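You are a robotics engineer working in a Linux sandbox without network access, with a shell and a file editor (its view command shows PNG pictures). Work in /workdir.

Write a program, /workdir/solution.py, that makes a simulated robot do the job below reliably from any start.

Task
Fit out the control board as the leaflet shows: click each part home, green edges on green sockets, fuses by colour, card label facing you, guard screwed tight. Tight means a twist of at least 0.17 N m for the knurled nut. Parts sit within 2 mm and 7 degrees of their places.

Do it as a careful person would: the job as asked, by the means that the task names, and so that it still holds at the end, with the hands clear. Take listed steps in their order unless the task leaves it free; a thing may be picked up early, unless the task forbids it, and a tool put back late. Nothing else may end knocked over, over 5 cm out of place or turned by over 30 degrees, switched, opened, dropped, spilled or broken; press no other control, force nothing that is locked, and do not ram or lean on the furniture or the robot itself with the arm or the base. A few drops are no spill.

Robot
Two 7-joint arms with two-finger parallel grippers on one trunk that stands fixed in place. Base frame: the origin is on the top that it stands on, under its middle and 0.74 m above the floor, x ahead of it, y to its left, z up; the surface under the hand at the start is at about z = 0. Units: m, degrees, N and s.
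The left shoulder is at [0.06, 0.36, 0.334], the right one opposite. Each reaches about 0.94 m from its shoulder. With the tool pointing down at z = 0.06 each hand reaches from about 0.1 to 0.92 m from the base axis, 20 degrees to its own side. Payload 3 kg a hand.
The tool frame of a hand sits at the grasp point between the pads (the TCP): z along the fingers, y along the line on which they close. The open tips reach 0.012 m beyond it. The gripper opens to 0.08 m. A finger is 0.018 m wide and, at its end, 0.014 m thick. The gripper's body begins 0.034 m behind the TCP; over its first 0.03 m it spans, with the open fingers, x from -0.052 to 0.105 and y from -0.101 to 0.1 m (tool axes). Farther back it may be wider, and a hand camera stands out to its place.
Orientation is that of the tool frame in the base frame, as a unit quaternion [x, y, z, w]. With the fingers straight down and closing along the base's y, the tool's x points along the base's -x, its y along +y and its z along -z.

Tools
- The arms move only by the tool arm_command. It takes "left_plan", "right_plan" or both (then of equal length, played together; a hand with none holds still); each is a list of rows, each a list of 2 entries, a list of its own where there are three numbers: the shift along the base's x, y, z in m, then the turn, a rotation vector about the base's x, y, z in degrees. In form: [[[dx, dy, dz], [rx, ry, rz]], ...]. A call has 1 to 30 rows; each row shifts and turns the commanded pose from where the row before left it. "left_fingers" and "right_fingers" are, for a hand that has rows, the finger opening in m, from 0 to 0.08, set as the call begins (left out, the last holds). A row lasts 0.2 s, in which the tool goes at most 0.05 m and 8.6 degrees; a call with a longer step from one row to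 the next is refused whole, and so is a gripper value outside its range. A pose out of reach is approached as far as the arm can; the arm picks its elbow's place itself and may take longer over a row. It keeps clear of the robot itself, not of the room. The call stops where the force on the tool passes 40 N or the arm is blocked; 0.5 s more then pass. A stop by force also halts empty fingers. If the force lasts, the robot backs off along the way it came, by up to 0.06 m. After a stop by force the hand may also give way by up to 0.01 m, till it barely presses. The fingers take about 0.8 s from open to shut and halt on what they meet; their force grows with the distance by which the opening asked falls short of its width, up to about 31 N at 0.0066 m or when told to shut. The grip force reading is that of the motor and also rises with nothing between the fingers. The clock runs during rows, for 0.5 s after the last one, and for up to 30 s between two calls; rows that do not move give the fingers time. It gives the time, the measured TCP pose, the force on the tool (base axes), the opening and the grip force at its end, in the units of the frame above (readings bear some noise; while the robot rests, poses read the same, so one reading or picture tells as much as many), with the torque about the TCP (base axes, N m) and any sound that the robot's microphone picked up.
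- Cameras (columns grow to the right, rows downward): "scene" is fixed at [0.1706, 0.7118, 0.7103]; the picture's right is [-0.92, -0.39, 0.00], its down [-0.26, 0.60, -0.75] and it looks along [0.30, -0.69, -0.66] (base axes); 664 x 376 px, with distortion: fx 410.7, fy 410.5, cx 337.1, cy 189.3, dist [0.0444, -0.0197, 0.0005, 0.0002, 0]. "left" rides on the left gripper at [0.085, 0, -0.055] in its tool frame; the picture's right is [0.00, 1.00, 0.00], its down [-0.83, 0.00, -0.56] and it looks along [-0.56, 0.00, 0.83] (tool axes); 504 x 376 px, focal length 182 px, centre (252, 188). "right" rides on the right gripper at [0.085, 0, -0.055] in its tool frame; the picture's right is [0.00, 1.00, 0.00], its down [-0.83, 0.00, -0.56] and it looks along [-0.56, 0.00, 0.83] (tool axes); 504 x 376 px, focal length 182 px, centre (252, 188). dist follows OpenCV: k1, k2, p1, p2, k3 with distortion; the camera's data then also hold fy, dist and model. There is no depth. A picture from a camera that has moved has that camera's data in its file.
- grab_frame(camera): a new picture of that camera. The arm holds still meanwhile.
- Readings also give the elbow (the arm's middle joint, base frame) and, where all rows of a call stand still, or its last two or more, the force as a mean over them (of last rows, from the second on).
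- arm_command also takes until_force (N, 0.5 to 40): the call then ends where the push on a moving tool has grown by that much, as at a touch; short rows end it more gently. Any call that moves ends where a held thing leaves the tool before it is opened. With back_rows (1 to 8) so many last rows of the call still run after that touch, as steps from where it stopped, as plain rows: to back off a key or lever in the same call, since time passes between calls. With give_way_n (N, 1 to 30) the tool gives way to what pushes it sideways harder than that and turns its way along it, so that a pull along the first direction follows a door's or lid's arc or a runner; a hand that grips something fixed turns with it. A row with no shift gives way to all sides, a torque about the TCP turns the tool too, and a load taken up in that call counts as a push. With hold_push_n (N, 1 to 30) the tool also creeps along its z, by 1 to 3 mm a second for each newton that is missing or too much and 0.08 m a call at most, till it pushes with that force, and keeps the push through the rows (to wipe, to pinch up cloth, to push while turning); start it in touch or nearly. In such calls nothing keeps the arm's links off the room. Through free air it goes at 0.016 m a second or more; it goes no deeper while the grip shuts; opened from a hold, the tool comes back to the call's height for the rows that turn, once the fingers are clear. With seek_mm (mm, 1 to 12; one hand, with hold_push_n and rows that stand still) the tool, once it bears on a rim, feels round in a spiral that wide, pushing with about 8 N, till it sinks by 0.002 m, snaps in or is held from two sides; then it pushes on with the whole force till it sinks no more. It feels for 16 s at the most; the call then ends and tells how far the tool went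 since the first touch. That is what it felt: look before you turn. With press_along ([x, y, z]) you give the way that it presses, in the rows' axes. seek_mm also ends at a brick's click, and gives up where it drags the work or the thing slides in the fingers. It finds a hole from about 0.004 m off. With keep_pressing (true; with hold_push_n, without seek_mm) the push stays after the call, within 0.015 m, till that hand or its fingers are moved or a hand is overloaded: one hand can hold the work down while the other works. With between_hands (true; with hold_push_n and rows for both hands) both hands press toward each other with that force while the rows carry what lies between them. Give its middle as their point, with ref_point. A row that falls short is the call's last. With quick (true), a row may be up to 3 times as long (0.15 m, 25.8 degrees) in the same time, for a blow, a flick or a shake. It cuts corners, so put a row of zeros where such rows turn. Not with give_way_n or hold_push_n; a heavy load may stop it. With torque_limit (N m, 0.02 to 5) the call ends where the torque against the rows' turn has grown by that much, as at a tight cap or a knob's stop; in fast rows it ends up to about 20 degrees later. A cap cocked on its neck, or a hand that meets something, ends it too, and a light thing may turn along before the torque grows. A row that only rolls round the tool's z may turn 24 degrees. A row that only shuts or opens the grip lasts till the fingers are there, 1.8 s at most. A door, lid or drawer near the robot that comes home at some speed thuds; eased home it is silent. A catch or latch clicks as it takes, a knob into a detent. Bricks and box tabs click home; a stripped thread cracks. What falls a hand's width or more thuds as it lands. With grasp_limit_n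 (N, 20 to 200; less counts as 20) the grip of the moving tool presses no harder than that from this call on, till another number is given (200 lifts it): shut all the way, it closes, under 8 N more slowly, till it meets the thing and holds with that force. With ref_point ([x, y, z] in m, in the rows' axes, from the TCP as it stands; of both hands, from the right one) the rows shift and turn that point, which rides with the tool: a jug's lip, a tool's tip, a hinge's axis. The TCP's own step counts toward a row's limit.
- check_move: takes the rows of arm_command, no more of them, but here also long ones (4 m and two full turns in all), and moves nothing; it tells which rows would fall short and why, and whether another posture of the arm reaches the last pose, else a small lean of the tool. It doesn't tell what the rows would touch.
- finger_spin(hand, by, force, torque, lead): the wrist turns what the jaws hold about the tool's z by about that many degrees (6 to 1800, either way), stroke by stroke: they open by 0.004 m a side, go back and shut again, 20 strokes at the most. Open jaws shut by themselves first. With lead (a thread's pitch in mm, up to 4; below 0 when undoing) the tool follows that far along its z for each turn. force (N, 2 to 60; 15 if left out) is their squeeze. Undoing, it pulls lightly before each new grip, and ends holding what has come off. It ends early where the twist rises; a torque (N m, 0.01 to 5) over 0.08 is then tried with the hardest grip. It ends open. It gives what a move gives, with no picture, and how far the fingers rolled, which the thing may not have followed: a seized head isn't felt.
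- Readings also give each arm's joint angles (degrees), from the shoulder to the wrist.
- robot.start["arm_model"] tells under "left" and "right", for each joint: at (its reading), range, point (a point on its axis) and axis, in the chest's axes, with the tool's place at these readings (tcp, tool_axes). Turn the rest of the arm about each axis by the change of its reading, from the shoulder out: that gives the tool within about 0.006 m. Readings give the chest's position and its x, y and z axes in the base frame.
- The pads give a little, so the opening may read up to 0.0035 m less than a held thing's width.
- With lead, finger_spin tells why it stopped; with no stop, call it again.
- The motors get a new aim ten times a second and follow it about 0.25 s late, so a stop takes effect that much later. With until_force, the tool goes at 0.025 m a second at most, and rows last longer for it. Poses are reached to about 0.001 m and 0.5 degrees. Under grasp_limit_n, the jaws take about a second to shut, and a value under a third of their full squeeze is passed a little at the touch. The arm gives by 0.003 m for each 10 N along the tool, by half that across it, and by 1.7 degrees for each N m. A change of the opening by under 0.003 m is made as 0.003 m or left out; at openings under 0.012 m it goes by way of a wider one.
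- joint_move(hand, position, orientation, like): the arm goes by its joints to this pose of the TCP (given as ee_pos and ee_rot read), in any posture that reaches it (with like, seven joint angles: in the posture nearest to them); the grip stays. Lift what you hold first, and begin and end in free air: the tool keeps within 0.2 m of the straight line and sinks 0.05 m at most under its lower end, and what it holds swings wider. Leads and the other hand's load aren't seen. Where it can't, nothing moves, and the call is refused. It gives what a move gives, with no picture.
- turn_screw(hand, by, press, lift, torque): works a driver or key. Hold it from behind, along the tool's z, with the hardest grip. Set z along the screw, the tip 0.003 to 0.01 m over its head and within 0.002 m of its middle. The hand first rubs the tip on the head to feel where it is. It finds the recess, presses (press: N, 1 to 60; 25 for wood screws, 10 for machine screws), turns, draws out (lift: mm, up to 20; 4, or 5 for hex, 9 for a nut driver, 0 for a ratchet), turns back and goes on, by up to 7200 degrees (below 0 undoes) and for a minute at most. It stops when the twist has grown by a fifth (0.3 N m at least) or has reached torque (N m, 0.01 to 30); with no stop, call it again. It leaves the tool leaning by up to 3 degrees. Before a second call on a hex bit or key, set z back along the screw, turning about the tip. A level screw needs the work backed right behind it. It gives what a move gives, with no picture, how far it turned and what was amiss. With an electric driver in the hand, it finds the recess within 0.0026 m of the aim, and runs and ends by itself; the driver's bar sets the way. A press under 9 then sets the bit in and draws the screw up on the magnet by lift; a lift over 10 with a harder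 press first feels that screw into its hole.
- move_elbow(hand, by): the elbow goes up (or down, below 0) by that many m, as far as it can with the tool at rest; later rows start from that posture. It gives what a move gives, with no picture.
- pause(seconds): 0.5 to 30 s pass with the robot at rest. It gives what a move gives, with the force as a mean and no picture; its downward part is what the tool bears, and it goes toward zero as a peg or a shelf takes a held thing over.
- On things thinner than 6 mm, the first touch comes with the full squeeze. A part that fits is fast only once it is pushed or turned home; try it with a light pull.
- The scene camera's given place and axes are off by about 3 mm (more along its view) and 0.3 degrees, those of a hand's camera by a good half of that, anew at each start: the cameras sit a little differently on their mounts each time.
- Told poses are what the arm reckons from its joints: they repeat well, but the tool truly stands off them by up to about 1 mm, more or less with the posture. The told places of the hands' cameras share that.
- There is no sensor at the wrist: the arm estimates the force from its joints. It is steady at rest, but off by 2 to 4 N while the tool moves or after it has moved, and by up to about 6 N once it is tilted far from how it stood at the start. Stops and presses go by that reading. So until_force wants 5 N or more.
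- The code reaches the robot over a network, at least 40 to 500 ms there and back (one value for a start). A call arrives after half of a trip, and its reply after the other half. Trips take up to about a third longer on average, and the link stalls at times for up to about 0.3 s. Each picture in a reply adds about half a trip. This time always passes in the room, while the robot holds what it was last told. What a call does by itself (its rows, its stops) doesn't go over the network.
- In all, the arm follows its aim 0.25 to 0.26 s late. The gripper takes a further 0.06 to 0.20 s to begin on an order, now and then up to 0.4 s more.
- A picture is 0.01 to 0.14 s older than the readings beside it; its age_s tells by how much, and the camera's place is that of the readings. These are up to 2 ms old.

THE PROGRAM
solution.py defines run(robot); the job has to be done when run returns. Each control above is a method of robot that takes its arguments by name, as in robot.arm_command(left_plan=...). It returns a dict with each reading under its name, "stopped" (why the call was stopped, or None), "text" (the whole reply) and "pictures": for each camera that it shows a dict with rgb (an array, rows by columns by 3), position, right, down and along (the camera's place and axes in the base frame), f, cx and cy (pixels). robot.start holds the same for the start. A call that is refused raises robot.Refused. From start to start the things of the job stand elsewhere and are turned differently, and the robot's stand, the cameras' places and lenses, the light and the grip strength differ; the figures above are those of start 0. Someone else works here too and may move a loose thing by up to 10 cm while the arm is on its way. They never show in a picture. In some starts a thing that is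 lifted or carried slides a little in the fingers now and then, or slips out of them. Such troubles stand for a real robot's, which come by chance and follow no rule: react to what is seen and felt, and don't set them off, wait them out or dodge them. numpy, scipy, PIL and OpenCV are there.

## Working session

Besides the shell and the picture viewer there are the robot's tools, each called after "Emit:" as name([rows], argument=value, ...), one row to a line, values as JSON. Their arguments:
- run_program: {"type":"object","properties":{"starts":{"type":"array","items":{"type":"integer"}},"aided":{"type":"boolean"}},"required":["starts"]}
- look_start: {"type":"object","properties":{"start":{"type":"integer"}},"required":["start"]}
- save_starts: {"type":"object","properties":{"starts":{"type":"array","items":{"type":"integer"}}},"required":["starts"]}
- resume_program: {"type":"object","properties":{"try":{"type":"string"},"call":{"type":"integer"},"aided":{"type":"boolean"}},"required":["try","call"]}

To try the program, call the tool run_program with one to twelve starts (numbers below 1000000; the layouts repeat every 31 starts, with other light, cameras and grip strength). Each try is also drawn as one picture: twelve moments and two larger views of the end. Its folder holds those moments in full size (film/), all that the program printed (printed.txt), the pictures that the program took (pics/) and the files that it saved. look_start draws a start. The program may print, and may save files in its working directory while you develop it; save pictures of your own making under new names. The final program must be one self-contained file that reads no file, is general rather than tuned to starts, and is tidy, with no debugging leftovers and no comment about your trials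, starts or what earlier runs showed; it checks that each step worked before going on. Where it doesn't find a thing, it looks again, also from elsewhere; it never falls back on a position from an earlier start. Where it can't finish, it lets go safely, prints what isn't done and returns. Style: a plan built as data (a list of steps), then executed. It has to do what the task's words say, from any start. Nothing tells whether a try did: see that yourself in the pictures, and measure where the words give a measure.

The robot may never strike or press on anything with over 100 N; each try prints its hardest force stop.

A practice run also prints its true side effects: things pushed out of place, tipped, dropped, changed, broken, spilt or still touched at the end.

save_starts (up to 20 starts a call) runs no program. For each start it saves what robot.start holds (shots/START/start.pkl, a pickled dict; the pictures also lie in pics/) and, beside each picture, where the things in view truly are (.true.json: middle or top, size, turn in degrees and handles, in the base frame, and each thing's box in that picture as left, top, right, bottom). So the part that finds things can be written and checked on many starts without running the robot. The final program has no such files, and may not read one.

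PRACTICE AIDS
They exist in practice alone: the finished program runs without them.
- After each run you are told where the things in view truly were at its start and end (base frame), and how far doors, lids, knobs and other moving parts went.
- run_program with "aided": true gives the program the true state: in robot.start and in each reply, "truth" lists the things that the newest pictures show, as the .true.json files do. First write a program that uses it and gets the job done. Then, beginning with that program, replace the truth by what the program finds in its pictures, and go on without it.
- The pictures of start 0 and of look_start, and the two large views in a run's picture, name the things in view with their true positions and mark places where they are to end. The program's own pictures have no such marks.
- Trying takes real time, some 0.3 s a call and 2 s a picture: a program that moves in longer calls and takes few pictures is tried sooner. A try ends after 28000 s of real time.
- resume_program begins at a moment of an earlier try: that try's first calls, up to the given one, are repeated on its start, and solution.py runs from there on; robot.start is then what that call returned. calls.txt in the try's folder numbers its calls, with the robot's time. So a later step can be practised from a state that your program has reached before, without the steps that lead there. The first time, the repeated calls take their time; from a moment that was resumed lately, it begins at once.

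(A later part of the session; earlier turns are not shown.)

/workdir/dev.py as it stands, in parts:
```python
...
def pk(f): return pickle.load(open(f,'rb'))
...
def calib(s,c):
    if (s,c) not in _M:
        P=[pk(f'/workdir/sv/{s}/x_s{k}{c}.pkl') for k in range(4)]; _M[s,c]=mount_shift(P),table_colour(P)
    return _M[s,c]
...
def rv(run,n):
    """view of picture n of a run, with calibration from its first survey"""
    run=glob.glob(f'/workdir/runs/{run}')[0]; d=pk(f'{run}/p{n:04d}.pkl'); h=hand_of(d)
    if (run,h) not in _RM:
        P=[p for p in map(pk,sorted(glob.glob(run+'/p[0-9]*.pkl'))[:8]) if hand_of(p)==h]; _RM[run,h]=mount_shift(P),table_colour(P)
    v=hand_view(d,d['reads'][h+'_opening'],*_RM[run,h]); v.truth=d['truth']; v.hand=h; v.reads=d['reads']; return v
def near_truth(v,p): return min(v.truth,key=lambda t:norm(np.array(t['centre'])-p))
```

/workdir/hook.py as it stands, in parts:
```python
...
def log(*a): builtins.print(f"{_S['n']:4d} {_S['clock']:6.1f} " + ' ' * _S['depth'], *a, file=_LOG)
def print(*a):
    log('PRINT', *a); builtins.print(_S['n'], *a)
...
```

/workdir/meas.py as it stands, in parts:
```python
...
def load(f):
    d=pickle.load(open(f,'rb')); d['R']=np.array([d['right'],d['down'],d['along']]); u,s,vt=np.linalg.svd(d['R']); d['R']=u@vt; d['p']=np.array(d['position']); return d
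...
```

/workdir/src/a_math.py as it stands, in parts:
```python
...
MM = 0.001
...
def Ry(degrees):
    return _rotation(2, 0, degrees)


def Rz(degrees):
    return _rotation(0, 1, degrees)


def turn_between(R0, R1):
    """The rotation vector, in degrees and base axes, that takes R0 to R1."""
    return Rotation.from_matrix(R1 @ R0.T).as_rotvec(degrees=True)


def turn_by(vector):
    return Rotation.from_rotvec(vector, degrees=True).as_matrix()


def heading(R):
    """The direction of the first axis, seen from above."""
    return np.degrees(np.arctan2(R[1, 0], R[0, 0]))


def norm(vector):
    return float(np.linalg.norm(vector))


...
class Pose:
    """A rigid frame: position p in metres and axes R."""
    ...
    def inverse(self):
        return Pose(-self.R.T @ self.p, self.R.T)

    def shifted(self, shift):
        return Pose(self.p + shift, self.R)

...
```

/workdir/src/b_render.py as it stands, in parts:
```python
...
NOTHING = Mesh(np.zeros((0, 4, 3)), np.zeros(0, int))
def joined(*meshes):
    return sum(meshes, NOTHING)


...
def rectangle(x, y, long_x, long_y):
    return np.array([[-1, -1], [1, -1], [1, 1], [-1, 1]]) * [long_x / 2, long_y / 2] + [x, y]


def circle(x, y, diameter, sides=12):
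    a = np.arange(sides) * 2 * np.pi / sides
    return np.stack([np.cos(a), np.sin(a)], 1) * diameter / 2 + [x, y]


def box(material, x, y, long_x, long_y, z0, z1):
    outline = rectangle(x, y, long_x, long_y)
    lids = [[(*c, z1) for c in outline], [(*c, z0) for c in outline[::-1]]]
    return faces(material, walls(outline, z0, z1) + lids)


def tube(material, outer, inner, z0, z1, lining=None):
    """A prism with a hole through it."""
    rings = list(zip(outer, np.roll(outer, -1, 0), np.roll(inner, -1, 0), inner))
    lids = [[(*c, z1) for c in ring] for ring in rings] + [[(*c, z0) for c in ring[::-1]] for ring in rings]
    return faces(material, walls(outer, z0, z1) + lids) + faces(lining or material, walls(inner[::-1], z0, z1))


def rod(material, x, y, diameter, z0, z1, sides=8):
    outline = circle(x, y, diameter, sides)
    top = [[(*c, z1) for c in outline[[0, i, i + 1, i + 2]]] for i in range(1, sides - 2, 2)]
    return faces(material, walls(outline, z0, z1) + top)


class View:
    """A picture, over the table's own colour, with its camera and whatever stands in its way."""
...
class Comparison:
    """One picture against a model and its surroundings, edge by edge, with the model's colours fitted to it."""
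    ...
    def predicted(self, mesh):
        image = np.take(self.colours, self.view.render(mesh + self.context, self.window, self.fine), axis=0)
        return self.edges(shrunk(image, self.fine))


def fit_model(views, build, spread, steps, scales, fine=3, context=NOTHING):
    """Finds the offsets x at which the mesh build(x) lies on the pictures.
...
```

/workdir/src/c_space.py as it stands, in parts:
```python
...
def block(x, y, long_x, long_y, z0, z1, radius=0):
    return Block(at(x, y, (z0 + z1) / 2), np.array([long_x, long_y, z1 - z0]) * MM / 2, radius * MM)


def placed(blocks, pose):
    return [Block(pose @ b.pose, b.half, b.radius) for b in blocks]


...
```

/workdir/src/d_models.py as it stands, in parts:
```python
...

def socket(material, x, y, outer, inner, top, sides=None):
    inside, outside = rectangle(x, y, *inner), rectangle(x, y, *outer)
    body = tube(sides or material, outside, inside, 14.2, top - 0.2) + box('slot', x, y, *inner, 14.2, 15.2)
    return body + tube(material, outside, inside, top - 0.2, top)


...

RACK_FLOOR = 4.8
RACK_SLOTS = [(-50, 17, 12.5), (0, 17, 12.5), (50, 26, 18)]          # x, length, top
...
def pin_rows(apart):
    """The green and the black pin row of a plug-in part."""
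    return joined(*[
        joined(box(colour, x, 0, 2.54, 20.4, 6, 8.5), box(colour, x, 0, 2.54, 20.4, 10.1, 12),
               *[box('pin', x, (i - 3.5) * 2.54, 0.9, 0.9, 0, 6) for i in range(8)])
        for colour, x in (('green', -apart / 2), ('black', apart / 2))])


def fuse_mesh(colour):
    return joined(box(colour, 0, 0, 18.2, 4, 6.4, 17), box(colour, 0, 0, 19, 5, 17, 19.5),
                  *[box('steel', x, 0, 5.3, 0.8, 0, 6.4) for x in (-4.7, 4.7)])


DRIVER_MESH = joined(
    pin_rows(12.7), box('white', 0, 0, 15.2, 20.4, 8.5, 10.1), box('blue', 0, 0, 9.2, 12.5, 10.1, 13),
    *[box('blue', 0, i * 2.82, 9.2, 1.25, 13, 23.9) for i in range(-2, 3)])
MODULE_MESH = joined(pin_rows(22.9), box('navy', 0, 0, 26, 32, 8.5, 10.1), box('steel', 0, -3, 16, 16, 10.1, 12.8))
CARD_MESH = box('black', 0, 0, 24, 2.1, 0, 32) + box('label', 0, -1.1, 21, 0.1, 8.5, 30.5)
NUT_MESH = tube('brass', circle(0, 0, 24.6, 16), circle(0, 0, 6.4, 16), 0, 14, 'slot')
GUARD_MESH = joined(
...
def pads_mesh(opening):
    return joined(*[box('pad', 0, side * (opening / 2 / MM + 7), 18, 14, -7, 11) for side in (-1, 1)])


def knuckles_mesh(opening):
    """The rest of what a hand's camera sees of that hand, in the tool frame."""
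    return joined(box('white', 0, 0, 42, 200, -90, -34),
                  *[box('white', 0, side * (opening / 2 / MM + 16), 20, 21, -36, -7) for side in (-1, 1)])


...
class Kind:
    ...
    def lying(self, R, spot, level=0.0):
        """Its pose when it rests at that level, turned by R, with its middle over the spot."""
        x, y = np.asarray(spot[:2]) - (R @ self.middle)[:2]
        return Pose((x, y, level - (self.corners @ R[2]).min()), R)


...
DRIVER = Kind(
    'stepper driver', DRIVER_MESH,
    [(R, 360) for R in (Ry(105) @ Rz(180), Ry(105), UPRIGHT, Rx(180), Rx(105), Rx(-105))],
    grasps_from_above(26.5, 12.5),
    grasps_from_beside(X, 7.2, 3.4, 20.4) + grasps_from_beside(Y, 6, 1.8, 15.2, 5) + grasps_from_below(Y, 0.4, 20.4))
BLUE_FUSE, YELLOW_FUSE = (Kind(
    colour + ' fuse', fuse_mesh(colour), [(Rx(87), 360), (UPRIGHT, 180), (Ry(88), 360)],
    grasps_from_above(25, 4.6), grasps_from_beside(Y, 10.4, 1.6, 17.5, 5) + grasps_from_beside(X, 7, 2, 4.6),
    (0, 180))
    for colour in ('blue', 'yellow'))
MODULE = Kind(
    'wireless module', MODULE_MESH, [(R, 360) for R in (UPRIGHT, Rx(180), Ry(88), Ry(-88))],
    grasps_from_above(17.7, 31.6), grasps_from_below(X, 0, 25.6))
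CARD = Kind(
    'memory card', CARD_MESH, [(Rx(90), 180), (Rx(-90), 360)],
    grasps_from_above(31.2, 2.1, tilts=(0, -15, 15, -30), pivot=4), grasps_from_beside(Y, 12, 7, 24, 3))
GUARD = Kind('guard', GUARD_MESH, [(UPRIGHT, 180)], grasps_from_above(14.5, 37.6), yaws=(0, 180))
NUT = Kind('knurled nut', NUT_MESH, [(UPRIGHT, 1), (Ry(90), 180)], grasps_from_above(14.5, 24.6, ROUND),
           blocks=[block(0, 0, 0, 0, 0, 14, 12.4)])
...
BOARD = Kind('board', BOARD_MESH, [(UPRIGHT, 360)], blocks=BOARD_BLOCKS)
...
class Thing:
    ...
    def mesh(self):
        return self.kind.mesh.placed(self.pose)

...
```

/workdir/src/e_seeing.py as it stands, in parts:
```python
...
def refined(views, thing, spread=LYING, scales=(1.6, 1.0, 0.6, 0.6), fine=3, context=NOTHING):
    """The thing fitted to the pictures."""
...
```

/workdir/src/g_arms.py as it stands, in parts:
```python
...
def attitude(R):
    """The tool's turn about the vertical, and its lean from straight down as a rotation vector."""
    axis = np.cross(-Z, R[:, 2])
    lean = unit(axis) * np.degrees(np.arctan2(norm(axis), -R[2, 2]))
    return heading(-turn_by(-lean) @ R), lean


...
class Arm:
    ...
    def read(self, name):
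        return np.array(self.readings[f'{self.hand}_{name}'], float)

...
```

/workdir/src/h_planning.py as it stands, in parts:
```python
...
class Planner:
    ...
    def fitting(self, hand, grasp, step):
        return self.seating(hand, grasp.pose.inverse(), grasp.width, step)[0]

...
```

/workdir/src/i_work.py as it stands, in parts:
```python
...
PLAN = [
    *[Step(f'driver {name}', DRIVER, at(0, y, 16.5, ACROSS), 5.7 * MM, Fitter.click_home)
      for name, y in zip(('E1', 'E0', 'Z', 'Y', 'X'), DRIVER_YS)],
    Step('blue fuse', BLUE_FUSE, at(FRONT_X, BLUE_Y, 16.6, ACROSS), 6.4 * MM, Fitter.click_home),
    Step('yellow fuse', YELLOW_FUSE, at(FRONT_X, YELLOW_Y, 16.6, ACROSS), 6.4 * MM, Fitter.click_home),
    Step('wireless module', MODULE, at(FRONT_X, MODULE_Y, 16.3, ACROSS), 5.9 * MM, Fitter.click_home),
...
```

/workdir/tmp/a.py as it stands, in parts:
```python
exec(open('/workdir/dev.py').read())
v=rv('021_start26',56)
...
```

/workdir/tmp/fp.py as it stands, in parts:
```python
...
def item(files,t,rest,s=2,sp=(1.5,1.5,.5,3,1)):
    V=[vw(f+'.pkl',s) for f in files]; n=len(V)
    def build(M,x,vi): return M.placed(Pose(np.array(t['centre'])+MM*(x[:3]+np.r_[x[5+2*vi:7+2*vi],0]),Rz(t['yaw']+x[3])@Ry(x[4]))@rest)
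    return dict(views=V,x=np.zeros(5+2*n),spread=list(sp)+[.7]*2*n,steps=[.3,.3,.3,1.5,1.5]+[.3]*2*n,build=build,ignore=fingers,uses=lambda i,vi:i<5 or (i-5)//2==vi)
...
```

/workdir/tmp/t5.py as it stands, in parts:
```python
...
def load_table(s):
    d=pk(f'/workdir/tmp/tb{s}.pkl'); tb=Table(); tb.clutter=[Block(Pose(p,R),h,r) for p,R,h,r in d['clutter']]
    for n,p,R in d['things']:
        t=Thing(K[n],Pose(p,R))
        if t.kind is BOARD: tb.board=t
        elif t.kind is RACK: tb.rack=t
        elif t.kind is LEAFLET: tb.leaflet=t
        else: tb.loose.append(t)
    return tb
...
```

View /workdir/tmp/m.png

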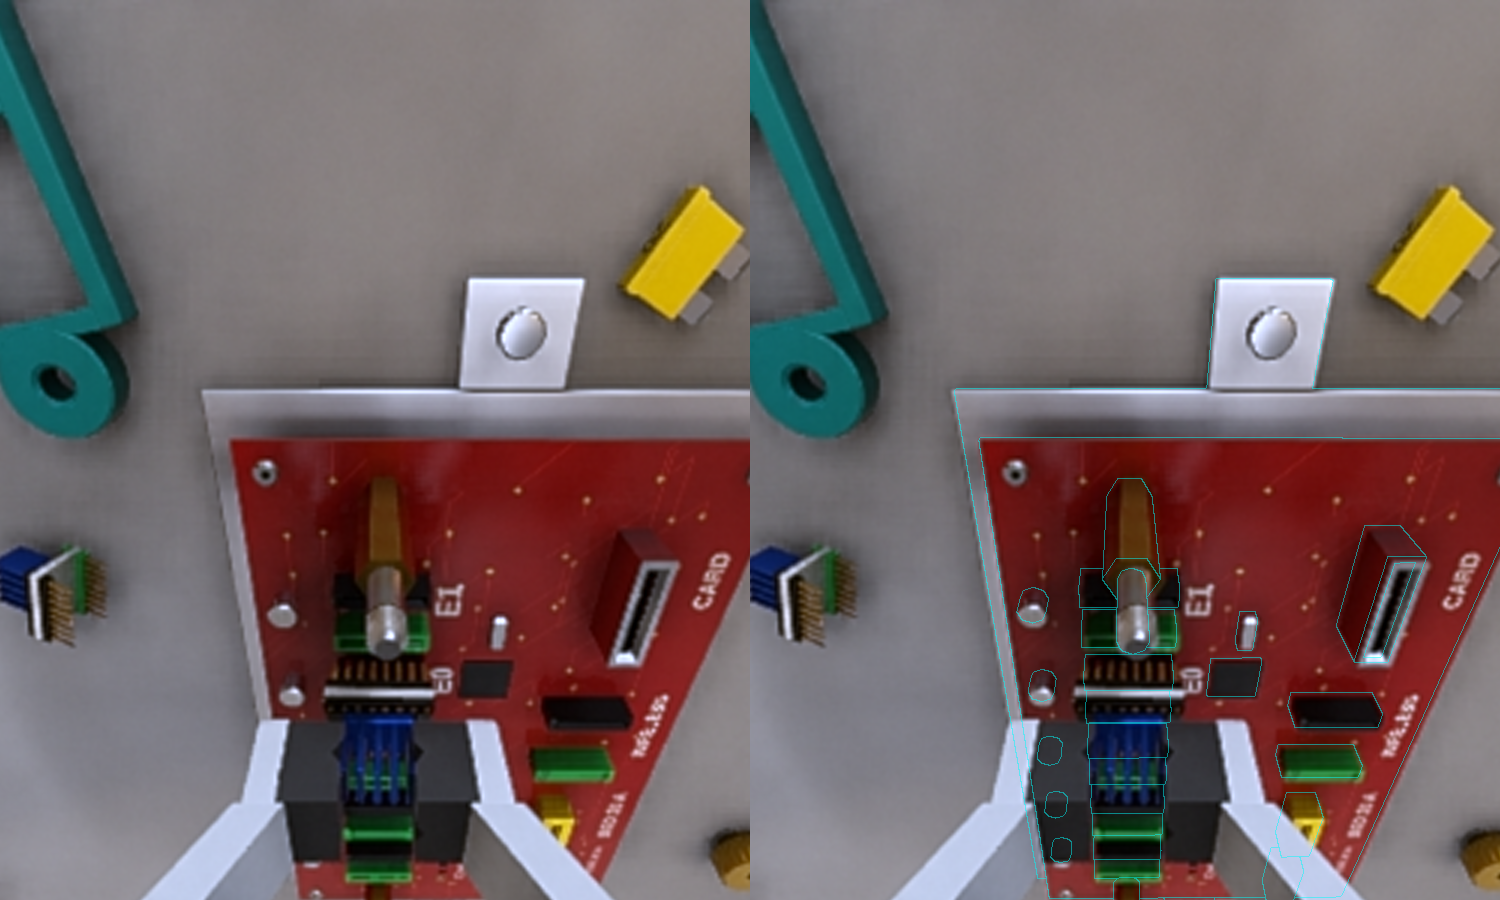

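```bash
cd /workdir; cat > cal.py <<'E'
exec(open('/workdir/dev.py').read())
import re
def aims(pattern):
    """(run, picture number, step, seated steps) of each aim"""
    out=[]
    for f in sorted(glob.glob(f'/workdir/runs/{pattern}/log.txt')):
        run=f.split('/')[-2]; st=None
        for l in open(f):
            m=re.match(r'\s*(\d+)\s+[\d.]+\s+(.*)',l)
            if not m: continue
            t=m[2].strip()
            if t.startswith('aim ') and '=' not in t: st=[s for s in PLAN if t.split(' ',2)[2].startswith(s.name)][0]
            elif t.startswith('. pic') and st: out.append((run,int(m[1]),st)); st=None
    return out
def true_board(run):
    s=int(run.split('start')[1])%31
    y=pk(f'/workdir/tmp/tb{s}.pkl')['things'][1][1][1]
    return Pose((.343,round(y,2),0))
def joint_fit(items,build,P,prior,spread,its=(1.2,.8,.6,.6,.6),fine=3):
    """items: (view, pose, context). build(P)->mesh. Shared parameters P (dict), own offsets per item."""
    names=list(prior); P=dict(P); P0=dict(P); X=np.zeros((len(items),len(spread)))
    def posed(pose,x): return Pose(pose.p+x[:3]*MM,(turn_by(np.r_[x[4:],0]) if len(x)>4 else np.eye(3))@Rz(x[3])@pose.R)
    for sc in its:
        n=len(names); H=np.diag([1/prior[k]**2 for k in names]); g=-H@np.array([P[k]-P0[k] for k in names]); keep=[]
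        base=build(P); nud=[(build({**P,k:P[k]+.3}),build({**P,k:P[k]-.3})) for k in names]; size=np.ptp(base.quads.reshape(-1,3),axis=0).max()
        for i,(v,pose,ctx) in enumerate(items):
            x=X[i]; pp=posed(pose,x); c=Comparison(v,base.placed(pp),ctx,sc,fine)
            if not c.usable: continue
            st=np.array([.3]*3+[np.degrees(.6e-3/size)]*3)[:len(spread)]
            J=[(c.predicted(a.placed(pp))-c.predicted(b.placed(pp))).ravel()/.6 for a,b in nud]
            J+=[(c.predicted(base.placed(posed(pose,x+d)))-c.predicted(base.placed(posed(pose,x-d)))).ravel()/2/d.sum() for d in np.diag(st)]
            J=np.array(J); W=J*np.repeat(c.weights,3)/(c.noise*6*(1+sc**2)); A=W@J.T; b=W@c.residual.ravel()
            Pi=np.diag(1/np.square(spread)); D=np.linalg.inv(A[n:,n:]+Pi); bx=b[n:]-Pi@x
            H+=A[:n,:n]-A[:n,n:]@D@A[n:,:n]; g+=b[:n]-A[:n,n:]@D@bx; keep.append((i,D,bx,A[n:,:n]))
        d=np.linalg.solve(H,g)
        for k,dk in zip(names,d): P[k]+=float(np.clip(1.2*dk,-1,1))
        for i,D,bx,B in keep: X[i]+=np.clip(1.2*D@(bx-B@d),-1.5,1.5)
    print({k:round(P[k],2) for k in names}); print('mean',X.mean(0),'sd',X.std(0),len(items),flush=True)
    return P,X
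E
cat > tmp/b.py <<'E'
exec(open('/workdir/cal.py').read())
def sock(m,x,y,o,i,top,z0,sides=None):
    inside, outside = rectangle(x, y, *i), rectangle(x, y, *o)
    return tube(sides or m, outside, inside, z0, top - 0.2) + box('slot', x, y, *i, z0, z0+1)+tube(m, outside, inside, top - 0.2, top)
def build(P):
    globals().update(P)
    pair=lambda x,y,a: joined(*[sock(c,x,y+s*a/2,(sl,sw),(il,iw),st,pz) for c,s in(('green',1),('black',-1))])
    return joined(box('white',bx,0,bl,bw,0,bh),box('red',px,0,pl,pw,pz-1.6,pz),box('black',cx,cy,cs,cs,pz,pz+1.4),box('white',qx,qy,4,10,pz,qz),
      *[pair(0,y,12.7)+rod('steel',kx,y,kd,pz,kz) for y in(-56,-28,0,28,56)],pair(mx,-8,22.86),
      sock('blue',fx,72,(fw,fl),(fiw,fil),ft,pz),sock('yellow',fx,38,(fw,fl),(fiw,fil),ft,pz),sock('white',ax,ay,(aw,al),(aiw,ail),at_,pz,'mirror'),
      *[rod('mirror',0,y,pd,pz,45.8,6)+rod('brass',0,y,pd,45.8,46,6)+rod('steel',0,y,sd,46,sz)+box('white',tx,y/85*ty,tl,tw,0,bh) for y in(-85,85)])
P=dict(bx=-28.7,bl=134,bw=208.5,bh=2.8,px=-28.2,pl=119.3,pw=195,pz=14.2,cx=-29.3,cy=-28.9,cs=13.7,qx=-30.4,qy=-46.8,qz=17.7,sl=23.3,sw=5.4,il=20.2,iw=2.2,st=22.2,kx=23.6,kd=7.1,kz=19.4,mx=-58,fx=-58,fw=9.7,fl=24,fiw=2.8,fil=16.7,ft=23,ax=-58,ay=-62,aw=8.1,al=30.2,aiw=4.5,ail=27.5,at_=27.6,pd=10.1,sd=5,sz=62,tx=-28.7,ty=115.2,tl=22.8,tw=22)
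items=[]; seen=set()
for run,n,step in aims('021*'):
    v=rv(run,n); key=(run,step.name,v.hand)
    if key in seen: continue
    seen.add(key); B=true_board(run)
    hid=joined(*[s.kind.mesh.placed(B@s.seat) for s in PLAN[:PLAN.index(step)]])+step.kind.mesh.placed(v.tool@step.kind.fitting[0].pose.inverse())
    v.blocker=v.blocker+hid; items.append((v,B,NOTHING))
P,X=joint_fit(items,build,P,{k:1.0 for k in P},(.4,.4,.4,.1),(1.0,.7,.6,.6),2); print(X.round(1).T)
E
OMP_NUM_THREADS=1 timeout 570 python tmp/b.py
```

```text
{'bx': -28.12, 'bl': 135.02, 'bw': 209.4, 'bh': 3.33, 'px': -28.1, 'pl': 119.77, 'pw': 195.62, 'pz': 14.62, 'cx': -29.11, 'cy': -29.0, 'cs': 13.73, 'qx': -30.14, 'qy': -47.13, 'qz': 17.27, 'sl': 23.05, 'sw': 5.16, 'il': 20.74, 'iw': 2.37, 'st': 23.14, 'kx': 23.9, 'kd': 7.03, 'kz': 20.69, 'mx': -58.1, 'fx': -58.11, 'fw': 10.01, 'fl': 24.37, 'fiw': 3.22, 'fil': 16.72, 'ft': 23.11, 'ax': -58.06, 'ay': -62.01, 'aw': 7.93, 'al': 30.2, 'aiw': 4.31, 'ail': 26.16, 'at_': 28.5, 'pd': 10.17, 'sd': 5.87, 'sz': 62.16, 'tx': -28.01, 'ty': 116.14, 'tl': 23.16, 'tw': 21.3}
mean [-0.24   0.311  0.237  0.035] sd [0.644 0.531 0.455 0.062] 29
[[-0.6 -0.6 -0.4 -0.6 -0.6 -0.4 -0.6 -0.2 -0.6 -0.5 -0.3 -0.8 -0.8  0.8 -0.9 -0.6 -0.9  0.6 -0.8 -0.7 -0.7  0.6  0.9 -1.1  1.   0.9  0.7 -0.4  0.6]
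 [-0.3 -0.9  0.6 -0.7  0.6  0.6  0.8  0.7  0.5  0.   0.5  0.5  0.8  0.8 -1.1  0.4  0.5  0.   0.6  0.5  0.2  0.7  0.9  0.7 -0.5  0.5  0.8  0.3  0.2]
 [ 0.9  0.9 -0.1  0.9 -0.1 -0.3 -0.2 -0.  -0.1  0.2  0.2  0.7 -0.   0.5  0.7 -0.2  0.1  0.3 -0.3 -0.4 -0.3  1.   0.7  0.6 -0.2  0.6  0.7 -0.4  0.8]
 [ 0.1  0.1  0.1  0.1  0.1  0.1  0.1  0.1  0.1  0.1  0.1  0.1  0.   0.1  0.1  0.   0.   0.  -0.  -0.  -0.   0.   0.   0.1 -0.  -0.1 -0.1  0.  -0.1]]
```

```bash
cd /workdir; python - <<'E'
p='src/d_models.py'; s=open(p).read()
a=s.index("def socket(material"); b=s.index("RACK_FLOOR =")
s=s[:a]+'''PCB_TOP, SOCKET_TOP, CARD_SLOT_TOP, POST_TOP, STUD_TOP = 14.6, 23.1, 28.6, 46, 62


def socket(material, x, y, outer, inner, top=SOCKET_TOP, sides=None):
    inside, outside = rectangle(x, y, *inner), rectangle(x, y, *outer)
    body = tube(sides or material, outside, inside, PCB_TOP, top - 0.2) + box('slot', x, y, *inner, PCB_TOP, PCB_TOP + 1)
    return body + tube(material, outside, inside, top - 0.2, top)


def socket_pair(x, y, apart):
    return joined(*[socket(colour, x, y + side * apart / 2, (23.1, 5.2), (20.7, 2.4))
                    for colour, side in (('green', 1), ('black', -1))])


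DRIVER_YS = [-56, -28, 0, 28, 56]
FRONT_X, MODULE_Y, BLUE_Y, YELLOW_Y, CARD_Y, POST_Y = -58, -8, 72, 38, -62, 85
BOARD_MESH = joined(
    box('white', -28, 0, 135.2, 209.6, 0, 3.2), box('red', -28, 0, 120, 196, 13, PCB_TOP),
    box('black', -29, -29, 13.8, 13.8, PCB_TOP, 16), box('white', -30, -47, 4, 10, PCB_TOP, 17.3),
    *[socket_pair(0, y, 12.7) + rod('steel', 24, y, 7, PCB_TOP, 20.7) for y in DRIVER_YS],
    socket_pair(FRONT_X, MODULE_Y, 22.9),
    socket('blue', FRONT_X, BLUE_Y, (10, 24.4), (3.2, 16.7)), socket('yellow', FRONT_X, YELLOW_Y, (10, 24.4), (3.2, 16.7)),
    socket('white', FRONT_X, CARD_Y, (8, 30.2), (4.3, 26.2), CARD_SLOT_TOP, 'mirror'),
    *[rod('mirror', 0, y, 10.2, PCB_TOP, POST_TOP - 0.2, 6) + rod('brass', 0, y, 10.2, POST_TOP - 0.2, POST_TOP, 6)
      + rod('steel', 0, y, 6, POST_TOP, STUD_TOP) + box('white', -28, np.sign(y) * 116, 23.2, 21.6, 0, 3.2)
      for y in (-POST_Y, POST_Y)])
BOARD_BLOCKS = [
    block(-28, 0, 136, 256, 0, 3), block(-28, 0, 120, 196, 0, 16), block(0, 0, 24, 130, 0, SOCKET_TOP),
    block(24, 0, 8, 120, 0, 20.7), block(FRONT_X, MODULE_Y, 24, 29, 0, SOCKET_TOP), block(FRONT_X, 55, 10, 59, 0, SOCKET_TOP),
    block(FRONT_X, CARD_Y, 8, 30.2, 0, CARD_SLOT_TOP), *[block(0, y, 0, 0, 0, STUD_TOP, 5) for y in (-POST_Y, POST_Y)]]

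'''+s[b:]
open(p,'w').write(s)
E
cat > tmp/c.py <<'E'
exec(open('/workdir/cal.py').read())
seen=set()
for run,n,step in aims('021*'):
    v=rv(run,n); key=(run,step.name,v.hand)
    if key in seen: continue
    seen.add(key); B=true_board(run); seat=(B@step.seat).p
    hid=joined(*[s.kind.mesh.placed(B@s.seat) for s in PLAN[:PLAN.index(step)]])+step.kind.mesh.placed(v.tool@step.kind.fitting[0].pose.inverse())
    v.blocker=v.blocker+hid; o=f'{run[9:]} {n} {step.name[-7:]} {v.hand[0]} y{attitude(v.tool.R)[0]:.0f}'
    for sp in ((3,3,1.5,1),(3,3,1.5,1,.5,.5)):
        b=refined([v],Thing(BOARD,B),sp,(1.0,.6,.6,.6),2)
        o+=f'  {(v.tool.R.T@((b.pose@step.seat).p-seat)*1e3).round(1)} {(v.tool.R.T@turn_between(B.R,b.pose.R)).round(2)}'
    print(o,flush=True)
E
OMP_NUM_THREADS=1 timeout 570 python tmp/c.py
```

```text
2 57 iver E1 l y90  [ 0.3  0.6 -0.9] [-0.   -0.   -0.11]  [ 0.2  0.5 -0.7] [-0.2  -0.04 -0.16]
2 245 iver E0 l y90  [ 0.7  0.8 -0.8] [ 0.    0.   -0.15]  [ 0.7  0.7 -0.6] [-0.21  0.05 -0.14]
2 368 river Z r y90  [-0.7  0.6  0.3] [-0.   -0.   -0.09]  [-0.8  0.6  0.4] [-0.06  0.13 -0.1 ]
2 421 river Y l y90  [ 0.7  0.8 -0.7] [ 0.    0.   -0.13]  [ 0.7  0.7 -0.8] [-0.12 -0.08 -0.11]
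2 475 river Y r y90  [-0.7  0.7  0.3] [-0.    0.   -0.09]  [-0.7  0.8  0.4] [-0.02  0.1  -0.13]
2 715 river X r y90  [-0.6  0.6  0.4] [-0.    0.   -0.11]  [-0.6  0.6  0.5] [-0.03  0.08 -0.12]
2 756 ue fuse r y90  [-0.7  0.7  0.3] [-0.   -0.   -0.11]  [-0.7  0.7  0.4] [-0.01  0.09 -0.12]
2 791 ow fuse r y90  [-0.6  0.4  0.2] [-0.    0.   -0.08]  [-0.6  0.4  0.3] [ 0.02  0.1  -0.09]
2 812  module r y91  [-0.6  0.7  0.2] [-0.    0.   -0.05]  [-0.6  0.6  0.3] [-0.    0.2  -0.04]
2 847 ry card l y90  [ 0.3  0.5 -0.3] [-0.    0.   -0.14]  [ 0.2  0.5 -0.3] [ 0.03 -0.09 -0.13]
2 867 guard r y90  [-0.6  0.5  0.1] [ 0.  -0.  -0.1]  [-0.8  0.5  0.3] [ 0.02  0.19 -0.13]
2 885 ght nut l y-0  [ 0.6  0.7 -1. ] [ 0.    0.   -0.13]  [ 0.5  0.4 -0.5] [-0.25  0.16 -0.13]
26 56 iver E1 r y90  [-0.6  0.9  0.1] [ 0.    0.   -0.05]  [-0.6  0.9  0.3] [-0.2  -0.2  -0.06]
26 105 iver E0 l y-90  [ 0.8  0.7 -0.4] [-0.   -0.   -0.08]  [ 0.8  0.7 -0.4] [-0.15  0.02 -0.09]
26 161 river Z l y90  [ 1.   1.  -0.6] [ 0.   -0.   -0.11]  [ 1.   0.9 -0.3] [-0.39  0.08 -0.09]
26 225 river Z r y90  [-0.5  0.7  0.3] [ 0.    0.   -0.03]  [-0.5  0.7  0.3] [-0.03  0.01 -0.02]
26 325 river Y r y90  [-0.5  1.   0.1] [ 0.    0.   -0.02]  [-0.5  1.   0.1] [-0.05  0.   -0.02]
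26 358 river X l y-90  [ 0.7  0.6 -0.5] [-0.   -0.   -0.09]  [ 0.7  0.6 -0.6] [-0.1   0.01 -0.11]
26 390 ue fuse r y90  [-0.6  0.8  0.4] [0.   0.   0.04]  [-0.6  0.8  0.3] [-0.11  0.03  0.01]
26 572 ow fuse r y90  [-0.4  0.7  0.6] [-0.    0.   -0.01]  [-0.4  0.7  0.5] [-0.07 -0.01  0.  ]
26 592  module r y90  [-0.3  0.7  0.4] [ 0.   -0.    0.07]  [-0.3  0.7  0.5] [-0.07  0.07  0.07]
26 617 ry card l y-90  [ 0.7  0.6 -0.9] [-0.   -0.   -0.04]  [ 0.6  0.6 -0.7] [-0.21  0.03 -0.07]
26 639 guard l y-90  [ 0.8  0.8 -0.4] [-0.    0.   -0.03]  [ 0.9  0.6 -0.7] [-0.19 -0.08 -0.03]
26 656 ght nut l y0  [ 1.   0.9 -0.7] [ 0.    0.   -0.13]  [0.7 0.4 0.4] [-0.46  0.31 -0.14]
26 734 eft nut r y-106  [-0.5  1.1  0.4] [0.   0.   0.06]  [-0.2  0.8  0.6] [-0.23 -0.39 -0.01]
29 61 iver E1 l y-89  [ 0.5  0.6 -0.5] [0.   0.   0.07]  [ 0.5  0.6 -0.5] [ 0.01 -0.    0.07]
29 98 iver E0 l y-90  [ 0.8  0.5 -0.6] [ 0.  -0.   0.1]  [ 0.8  0.5 -0.7] [-0.08 -0.05  0.08]
29 192 river Z r y90  [-0.4  0.6  0.5] [-0.   -0.   -0.06]  [-0.4  0.6  0.5] [ 0.02 -0.01 -0.05]
29 226 river Y l y-90  [ 0.2  0.4 -0.8] [0.   0.   0.15]  [ 0.2  0.5 -0.7] [ 0.08 -0.05  0.16]
```

```bash
cd /workdir; cat > tmp/d.py <<'E'
exec(open('/workdir/cal.py').read())
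seen=set()
for run,n,step in aims('021*'):
    v=rv(run,n); key=(run,step.name,v.hand)
    if key in seen or step.kind not in(DRIVER,MODULE,GUARD): continue
    seen.add(key); t=near_truth(v,v.tool@np.array([0,0,.012])); o=f'{run[9:]} {n} {step.name[-7:]} {v.hand[0]} y{attitude(v.tool.R)[0]:.0f} mount{(_RM[glob.glob("/workdir/runs/"+run)[0],v.hand][0]*1e3).round(1)}'
    R=Rz(t['yaw']); tp=Pose(np.array(t['centre'])-R@step.kind.middle,R); B=true_board(run)
    ctx=BOARD_MESH.placed(B)+pads_mesh(v.opening).placed(v.tool)
    bare=View(v.image,v.p,v.R,v.f,v.centre,knuckles_mesh(v.opening).placed(v.tool))
    x,sh,_=fit_model([bare],lambda x: step.kind.mesh.placed(tp.shifted(v.tool.R@x*MM)),(2,2,2),np.array([.4]*3),(1.6,1,.6,.6,.6),context=ctx)
    tt=(v.tool.inverse()@tp.p)*1e3
    print(o,'truth in tool',tt.round(1),'fit-truth',x.round(1),f'{sh:.2f}')
print(np.mean([calib(s,c)[0] for s in range(31) for c in 'l'],0)*1e3,np.mean([calib(s,c)[0] for s in range(31) for c in 'r'],0)*1e3,np.std([calib(s,c)[0] for s in range(31) for c in 'r'],0)*1e3)
E
OMP_NUM_THREADS=1 timeout 570 python tmp/d.py
```

```text
2 57 iver E1 l y90 mount[-2.1 -0.  -0.2] truth in tool [-0.9 -0.1 28.1] fit-truth [ 1.2  0.  -2.3] 0.61
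2 245 iver E0 l y90 mount[-2.1 -0.  -0.2] truth in tool [-0.6 -0.8 26.7] fit-truth [ 1.6  0.6 -1.5] 0.69
2 368 river Z r y90 mount[-2.   1.2 -2.2] truth in tool [ 0.9  0.  28.3] fit-truth [ 0.1  0.2 -0.7] 0.74
2 421 river Y l y90 mount[-2.1 -0.  -0.2] truth in tool [ 0.1 -0.8 27.4] fit-truth [ 0.9  0.7 -1.8] 0.70
2 475 river Y r y90 mount[-2.   1.2 -2.2] truth in tool [ 1.1 -0.7 26.4] fit-truth [ 0.6  0.6 -1.2] 0.77
2 715 river X r y90 mount[-2.   1.2 -2.2] truth in tool [ 0.6 -0.3 26.8] fit-truth [ 0.4  0.3 -0.6] 0.76
2 812  module r y91 mount[-2.   1.2 -2.2] truth in tool [ 1.  -0.3 17.6] fit-truth [-0.7  0.3  0.1] 0.57
2 867 guard r y90 mount[-2.   1.2 -2.2] truth in tool [ 1.3 -0.5 13.8] fit-truth [-0.6  0.8 -0.4] 0.41
26 56 iver E1 r y90 mount[-0.1 -0.4  1.6] truth in tool [ 0.3 -0.4 27.2] fit-truth [ 1.9  0.5 -3.1] 0.68
26 105 iver E0 l y-90 mount[ 0.9 -1.   1.4] truth in tool [ 0.  -0.4 27.8] fit-truth [ 0.7  0.4 -1.9] 0.53
26 161 river Z l y90 mount[ 0.9 -1.   1.4] truth in tool [-0.9 -1.2 28.2] fit-truth [ 1.3  1.2 -1.7] 0.67
26 225 river Z r y90 mount[-0.1 -0.4  1.6] truth in tool [ 1.2 -0.4 26.2] fit-truth [ 0.6  0.6 -0.9] 0.77
26 325 river Y r y90 mount[-0.1 -0.4  1.6] truth in tool [ 1.5 -0.5 25.8] fit-truth [ 0.2  0.6 -0.5] 0.71
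26 358 river X l y-90 mount[ 0.9 -1.   1.4] truth in tool [-1.  -0.3 28.1] fit-truth [ 0.9  0.2 -1.6] 0.42
26 592  module r y90 mount[-0.1 -0.4  1.6] truth in tool [ 1.2 -0.9 18.7] fit-truth [-0.1  1.1 -0.1] 0.55
26 639 guard l y-90 mount[ 0.9 -1.   1.4] truth in tool [-1.2 -0.6 16.2] fit-truth [ 0.4  0.7 -1.1] 0.38
29 61 iver E1 l y-89 mount[-0.5 -0.5 -4.4] truth in tool [ 2.4 -0.6 26.8] fit-truth [-0.2  0.7 -0.7] 0.49
29 98 iver E0 l y-90 mount[-0.5 -0.5 -4.4] truth in tool [-1.3 -0.5 28.1] fit-truth [ 0.4  0.7 -0.7] 0.42
29 192 river Z r y90 mount[ 1.7 -0.4 -3.9] truth in tool [ 1.5  0.  27.3] fit-truth [-0.4  0.2  0.2] 0.56
29 226 river Y l y-90 mount[-0.5 -0.5 -4.4] truth in tool [-1.3 -0.8 29.1] fit-truth [-0.3  0.8 -0.5] 0.21
[-0.206 -0.001 -0.199] [-0.022 -0.016  0.038] [1.263 0.981 2.111]
```

```bash
cd /workdir; cat >> cal.py <<'E'
OFF={'left':np.array([.65,.7,-.65])*MM,'right':np.array([-.55,.7,.3])*MM}
def looks(pattern):
    out=[]
    for f in sorted(glob.glob(f'/workdir/runs/{pattern}/log.txt')):
        for l in open(f):
            m=re.match(r'\s*(\d+)\s+[\d.]+\s+look_again = ([a-z ]+)\[(.*?)\]h(\S+) up\[(.*?)\]',l)
            if m: out.append((f.split('/')[-2],int(m[1]),m[2],np.array(m[3].split(),float)*MM,float(m[4]),np.array(m[5].split(),float)))
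    return out
def part_items(kinds,pattern,lying=True):
    items=[]
    for run,n,step in aims(pattern):
        if step.kind not in kinds: continue
        v=rv(run,n); t=near_truth(v,v.tool@np.array([0,0,.012])); R=Rz(t['yaw'] if step.kind is not NUT else 0); B=true_board(run).shifted(v.tool.R@OFF[v.hand])
        if t['tilt']>2: continue
        tp=Pose(np.array(t['centre'])-R@step.kind.middle+v.tool.R@OFF[v.hand],R)
        ctx=BOARD_MESH.placed(B)+pads_mesh(v.opening).placed(v.tool)+joined(*[s.kind.mesh.placed(B@s.seat) for s in PLAN[:PLAN.index(step)]])
        v.blocker=knuckles_mesh(v.opening).placed(v.tool); v.kind=step.kind; items.append((v,tp,ctx))
    for run,n,name,p,h,up in looks(pattern) if lying else ():
        k=[k for k in kinds if k.name==name]
        if not k: continue
        k=k[0]; v=rv(run,n); t=near_truth(v,p); R0=max((r for r,_ in k.rests),key=lambda r:r[2]@up); R=Rz(h-heading(R0))@R0
        pose=k.lying(R,t['centre'],0.0048*(k is CARD)) if k is not CARD else Pose(np.array(t['centre'])-Rz(h)@k.middle,Rz(h))
        v.kind=k; items.append((v,pose.shifted(v.tool.R@OFF[v.hand]),NOTHING))
    return items
E
cat > tmp/b.py <<'E'
exec(open('/workdir/cal.py').read())
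def rows(ap,P):
    return joined(*[joined(box(c,x,0,P['hw'],P['hl'],P['h0'],P['p0']),box(c,x,0,P['uw'],P['hl'],P['p1'],P['u1']),*[box('pin',x,(i-3.5)*2.54,P['pw'],P['pw'],P['z0'],P['h0']) for i in range(8)]) for c,x in(('green',-ap/2),('black',ap/2))])
def drv(P):
    return joined(rows(12.7,P),box('white',0,0,P['bx'],P['by'],P['p0'],P['p1']),box('blue',0,0,P['sx'],4*P['sp']+P['ft'],P['p1'],P['s1']),*[box('blue',0,i*P['sp'],P['sx'],P['ft'],P['s1'],P['top']) for i in range(-2,3)])
def mod(P):
    return joined(rows(22.86,P),box('navy',0,0,P['bx'],P['by'],P['p0'],P['p1']),box('steel',P['cx'],P['cy'],P['cw'],P['cl'],P['p1'],P['top']))
def nut(P):
    return tube('brass',circle(0,0,P['d'],16),circle(0,0,P['h'],16),P['z0'],P['z1'],'slot')+rod('brass',0,0,12,0,P['z0'])
def fuse(P,c='yellow'):
    return joined(box(c,0,0,P['bl'],P['bw'],P['z0'],P['z1']),box(c,0,0,P['cl'],P['cw'],P['z1'],P['top']),*[box('steel',x,0,P['kw'],.8,0,P['z0']) for x in(-P['kx'],P['kx'])])
R=dict(hw=2.54,hl=20.4,h0=6,p0=8.5,p1=10.1,uw=2.54,u1=12,pw=.9,z0=0)
jobs={'d':([DRIVER],drv,dict(R,bx=15.2,by=20.4,sx=9.2,sp=2.82,ft=1.25,s1=13,top=23.9)),'m':([MODULE],mod,dict(R,bx=26,by=32,cx=0,cy=-3,cw=16,cl=16,top=13.3)),
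 'n':([NUT],nut,dict(d=24.4,h=6.4,z0=5,z1=14)),'f':([YELLOW_FUSE],fuse,dict(bl=18.2,bw=4,z0=6.4,z1=17,cl=19,cw=5,top=19.5,kw=5.3,kx=4.7))}
for j in sys.argv[1:]:
    ks,b,P=jobs[j]; it=part_items(ks,'021*'); print(j)
    joint_fit(it,b,P,{k:.7 for k in P},(.35,.35,.35,1,1.2,1.2),(1.0,.7,.6,.6,.6))
E
(OMP_NUM_THREADS=1 timeout 570 python tmp/b.py d > tmp/o0 2>&1 &) ; OMP_NUM_THREADS=1 timeout 570 python tmp/b.py m n f; sleep 45; cat tmp/o0
```

```text
m
{'hw': 2.61, 'hl': 20.34, 'h0': 6.44, 'p0': 8.19, 'p1': 10.44, 'uw': 2.5, 'u1': 12.34, 'pw': 1.2, 'z0': 0.52, 'bx': 25.27, 'by': 32.1, 'cx': -0.18, 'cy': -3.18, 'cw': 16.94, 'cl': 16.28, 'top': 13.03}
mean [-0.008  0.242  0.051 -0.151  0.001  0.174] sd [0.228 0.206 0.22  0.169 0.718 0.373] 4
n
{'d': 23.69, 'h': 6.12, 'z0': 4.78, 'z1': 14.65}
mean [ 0.099 -0.116  0.006 -0.004 -0.079  0.235] sd [0.181 0.246 0.251 0.198 0.462 0.766] 32
f
{'bl': 18.02, 'bw': 3.96, 'z0': 6.44, 'z1': 16.93, 'cl': 18.89, 'cw': 5.27, 'top': 19.33, 'kw': 5.18, 'kx': 4.71}
mean [ 0.001  0.017  0.179  0.03  -0.14  -0.279] sd [0.405 0.082 0.101 0.332 0.322 0.305] 6
d
{'hw': 2.74, 'hl': 20.44, 'h0': 6.38, 'p0': 8.45, 'p1': 10.67, 'uw': 2.47, 'u1': 12.6, 'pw': 0.81, 'z0': 0.52, 'bx': 15.07, 'by': 20.64, 'sx': 8.92, 'sp': 2.99, 'ft': 1.23, 's1': 14.18, 'top': 24.28}
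mean [-0.011  0.004  0.002  0.041 -0.258 -0.01 ] sd [0.278 0.27  0.21  0.357 1.001 0.473] 68
```

```bash
cd /workdir; python - <<'E'
p='src/d_models.py'; s=open(p).read()
s=s.replace("box(colour, x, 0, 2.54, 20.4, 6, 8.5), box(colour, x, 0, 2.54, 20.4, 10.1, 12),","box(colour, x, 0, 2.6, 20.4, 6, 8.2), box(colour, x, 0, 2.5, 20.4, 10.2, 12.1),")
s=s.replace("box('white', 0, 0, 15.2, 20.4, 8.5, 10.1), box('blue', 0, 0, 9.2, 12.5, 10.1, 13),","box('white', 0, 0, 15.2, 20.6, 8.2, 10.2), box('blue', 0, 0, 9, 13.2, 10.2, 13.8),")
s=s.replace("box('blue', 0, i * 2.82, 9.2, 1.25, 13, 23.9)","box('blue', 0, i * 3, 9, 1.2, 13.8, 23.9)")
s=s.replace("box('navy', 0, 0, 26, 32, 8.5, 10.1), box('steel', 0, -3, 16, 16, 10.1, 12.8)","box('navy', 0, 0, 25.4, 32, 8.2, 10.2), box('steel', 0, -3, 17, 16.2, 10.2, 12.7)")
s=s.replace("NUT_MESH = tube('brass', circle(0, 0, 24.6, 16), circle(0, 0, 6.4, 16), 0, 14, 'slot')","NUT_MESH = joined(*[tube('brass', circle(0, 0, wide, 16), circle(0, 0, 6.1, 16), z0, z1, 'slot')\n                    for wide, z0, z1 in ((12, 0, 4.5), (23.8, 4.5, 14.3))])")
s=s.replace("box(colour, 0, 0, 18.2, 4, 6.4, 17), box(colour, 0, 0, 19, 5, 17, 19.5)","box(colour, 0, 0, 18, 4, 6.4, 17), box(colour, 0, 0, 19, 5.2, 17, 19.4)")
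open(p,'w').write(s)
E
cat > tmp/e.py <<'E'
exec(open('/workdir/cal.py').read())
def inhand(view,load,context,spread):
    bare = View(view.image, view.p, view.R, view.f, view.centre, knuckles_mesh(view.opening).placed(view.tool))
    swing = np.degrees(0.4 * MM / np.linalg.norm(load.pose @ load.kind.corners, axis=1).max())
    posed=lambda x: Pose(x[:3] * MM, Ry(x[3])) @ load.pose
    x, share, amount = fit_model([bare], lambda x: load.kind.mesh.placed(view.tool @ posed(x)), spread, np.array([0.4, 0.4, 0.4, swing]),(2.5, 1.6, 1.0, 0.6, 0.6), context=context + pads_mesh(view.opening).placed(view.tool))
    return Thing(load.kind, posed(x), share, amount),x
E={}
SP=[(2,.4,2,2),(1,.3,1,1),(.5,.3,.7,.5)]
A=aims(sys.argv[1])
for run,n,step in A[int(sys.argv[2])::2]:
    v=rv(run,n); B=true_board(run); t=near_truth(v,v.tool@np.array([0,0,.012])); k=step.kind
    yaw=t['yaw'] if k is not NUT else heading(-v.tool.R)
    g=min(k.fitting,key=lambda g:norm(turn_between((v.tool@g.pose.inverse()).R,Rz(yaw)))); load=Thing(k,g.pose.inverse())
    seated=joined(*[s.kind.mesh.placed(B@s.seat) for s in PLAN[:PLAN.index(step)]])
    hid=View(v.image,v.p,v.R,v.f,v.centre,v.blocker+seated+load.mesh.placed(v.tool))
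    b=refined([hid],Thing(BOARD,B),(3,3,1.5,1),(1.0,.6,.6),2); eb=(b.pose@step.seat).p-(B@step.seat).p
    r=[]
    for sp in SP:
        f,x=inhand(v,load,b.mesh+seated,sp); r.append(np.r_[v.tool.R.T@(v.tool@f.middle-t['centre']-eb)*1e3,x[3],f.share])
    r.append(np.r_[v.tool.R.T@(v.tool@load.middle-t['centre']-eb)*1e3,0,0])
    E.setdefault((k.name[-6:],v.hand[0]),[]).append(r)
pickle.dump(E,open(f'tmp/e{sys.argv[2]}.pkl','wb'))
E
cat > tmp/e2.py <<'E'
import pickle,numpy as np
np.set_printoptions(precision=2,suppress=True,linewidth=200)
A,B=[pickle.load(open(f'tmp/e{i}.pkl','rb')) for i in (0,1)]
for k in sorted({*A,*B}):
    r=np.array(A.get(k,[])+B.get(k,[])); print(k,len(r))
    for i in range(r.shape[1]): print('   ',i,r[:,i].mean(0),r[:,i].std(0))
E
(OMP_NUM_THREADS=1 python tmp/e.py '021*' 0 & OMP_NUM_THREADS=1 python tmp/e.py '021*' 1; wait); python tmp/e2.py
```

```text
('driver', 'l') 23
    0 [ 0.48 -0.2  -0.13  0.24  0.45] [1.11 0.3  1.15 1.02 0.18]
    1 [ 0.38 -0.19  0.02  0.16  0.44] [1.   0.3  1.16 0.62 0.18]
    2 [ 0.29 -0.18  0.12  0.08  0.44] [0.95 0.3  1.08 0.22 0.19]
    3 [ 0.26 -0.15  0.53  0.    0.  ] [1.07 0.3  1.22 0.   0.  ]
('driver', 'r') 16
    0 [-0.42 -0.16 -0.09  0.9   0.78] [0.56 0.24 0.48 1.6  0.05]
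    1 [-0.46 -0.16 -0.07  0.58  0.78] [0.72 0.25 0.71 0.87 0.04]
    2 [-0.58 -0.15  0.02  0.2   0.78] [0.58 0.25 0.53 0.48 0.05]
    3 [-0.79 -0.31  0.45  0.    0.  ] [0.5  0.28 1.2  0.   0.  ]
('e fuse', 'r') 2
    0 [-0.43  0.18 -0.27  0.66  0.53] [0.06 0.08 0.51 0.01 0.02]
    1 [-0.57  0.21 -0.12  0.57  0.52] [0.37 0.06 0.17 0.03 0.04]
    2 [-0.5   0.22 -0.29  0.22  0.51] [0.38 0.05 0.11 0.   0.03]
    3 [-0.9   0.36 -1.6   0.    0.  ] [0.47 0.01 0.38 0.   0.  ]
('ed nut', 'l') 19
    0 [-0.85 -0.35  0.23 -1.    0.4 ] [0.38 0.3  0.41 1.05 0.05]
    1 [-1.1  -0.34  0.41 -0.71  0.4 ] [0.54 0.3  0.5  0.66 0.05]
    2 [-1.28 -0.33  0.55 -0.32  0.38] [0.72 0.3  0.58 0.28 0.05]
    3 [-1.31 -0.3   1.43  0.    0.  ] [1.   0.3  0.66 0.   0.  ]
('ed nut', 'r') 1
    0 [ 0.16  0.   -1.33  0.44  0.83] [0. 0. 0. 0. 0.]
    1 [ 0.13  0.   -1.31  0.4   0.83] [0. 0. 0. 0. 0.]
    2 [ 0.15  0.   -1.33  0.34  0.83] [0. 0. 0. 0. 0.]
    3 [ 0.37 -0.14 -1.14  0.    0.  ] [0. 0. 0. 0. 0.]
('guard', 'l') 1
    0 [ 0.39 -0.16 -0.95  0.22  0.37] [0. 0. 0. 0. 0.]
    1 [ 0.39 -0.16 -0.95  0.23  0.37] [0. 0. 0. 0. 0.]
    2 [ 0.38 -0.16 -0.93  0.21  0.37] [0. 0. 0. 0. 0.]
    3 [ 0.44 -0.25 -1.1   0.    0.  ] [0. 0. 0. 0. 0.]
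('guard', 'r') 1
    0 [-0.5   0.08 -0.28  0.5   0.45] [0. 0. 0. 0. 0.]
    1 [-0.52  0.08 -0.26  0.51  0.45] [0. 0. 0. 0. 0.]
    2 [-0.49  0.08 -0.3   0.53  0.46] [0. 0. 0. 0. 0.]
    3 [-0.7  -0.02  0.5   0.    0.  ] [0. 0. 0. 0. 0.]
('module', 'r') 2
    0 [-0.23  0.11 -0.09 -0.08  0.66] [0.09 0.35 0.01 0.07 0.01]
    1 [-0.02  0.1  -0.25 -0.08  0.65] [0.11 0.34 0.24 0.33 0.01]
    2 [-0.25  0.11 -0.08 -0.18  0.65] [0.05 0.34 0.05 0.17 0.02]
    3 [-0.62 -0.06 -0.66  0.    0.  ] [0.21 0.29 0.65 0.   0.  ]
('w fuse', 'r') 2
    0 [-0.51 -0.03 -0.36  0.49  0.69] [0.41 0.29 0.38 0.29 0.01]
    1 [-0.01 -0.03 -0.7   0.59  0.69] [0.91 0.3  0.79 0.16 0.  ]
    2 [-0.43 -0.02 -0.51  0.24  0.68] [0.78 0.31 0.66 0.03 0.01]
    3 [-0.94  0.06 -1.36  0.    0.  ] [0.82 0.45 1.21 0.   0.  ]
('y card', 'l') 2
    0 [-1.86 -0.06  0.49 -0.24  0.55] [0.17 0.37 0.01 0.08 0.13]
    1 [-1.66 -0.08  0.41  0.04  0.55] [0.5  0.36 0.19 0.03 0.12]
    2 [-1.68 -0.08  0.34 -0.01  0.55] [0.46 0.36 0.24 0.01 0.13]
    3 [-1.77 -0.06  0.03  0.    0.  ] [0.34 0.29 0.38 0.   0.  ]
```

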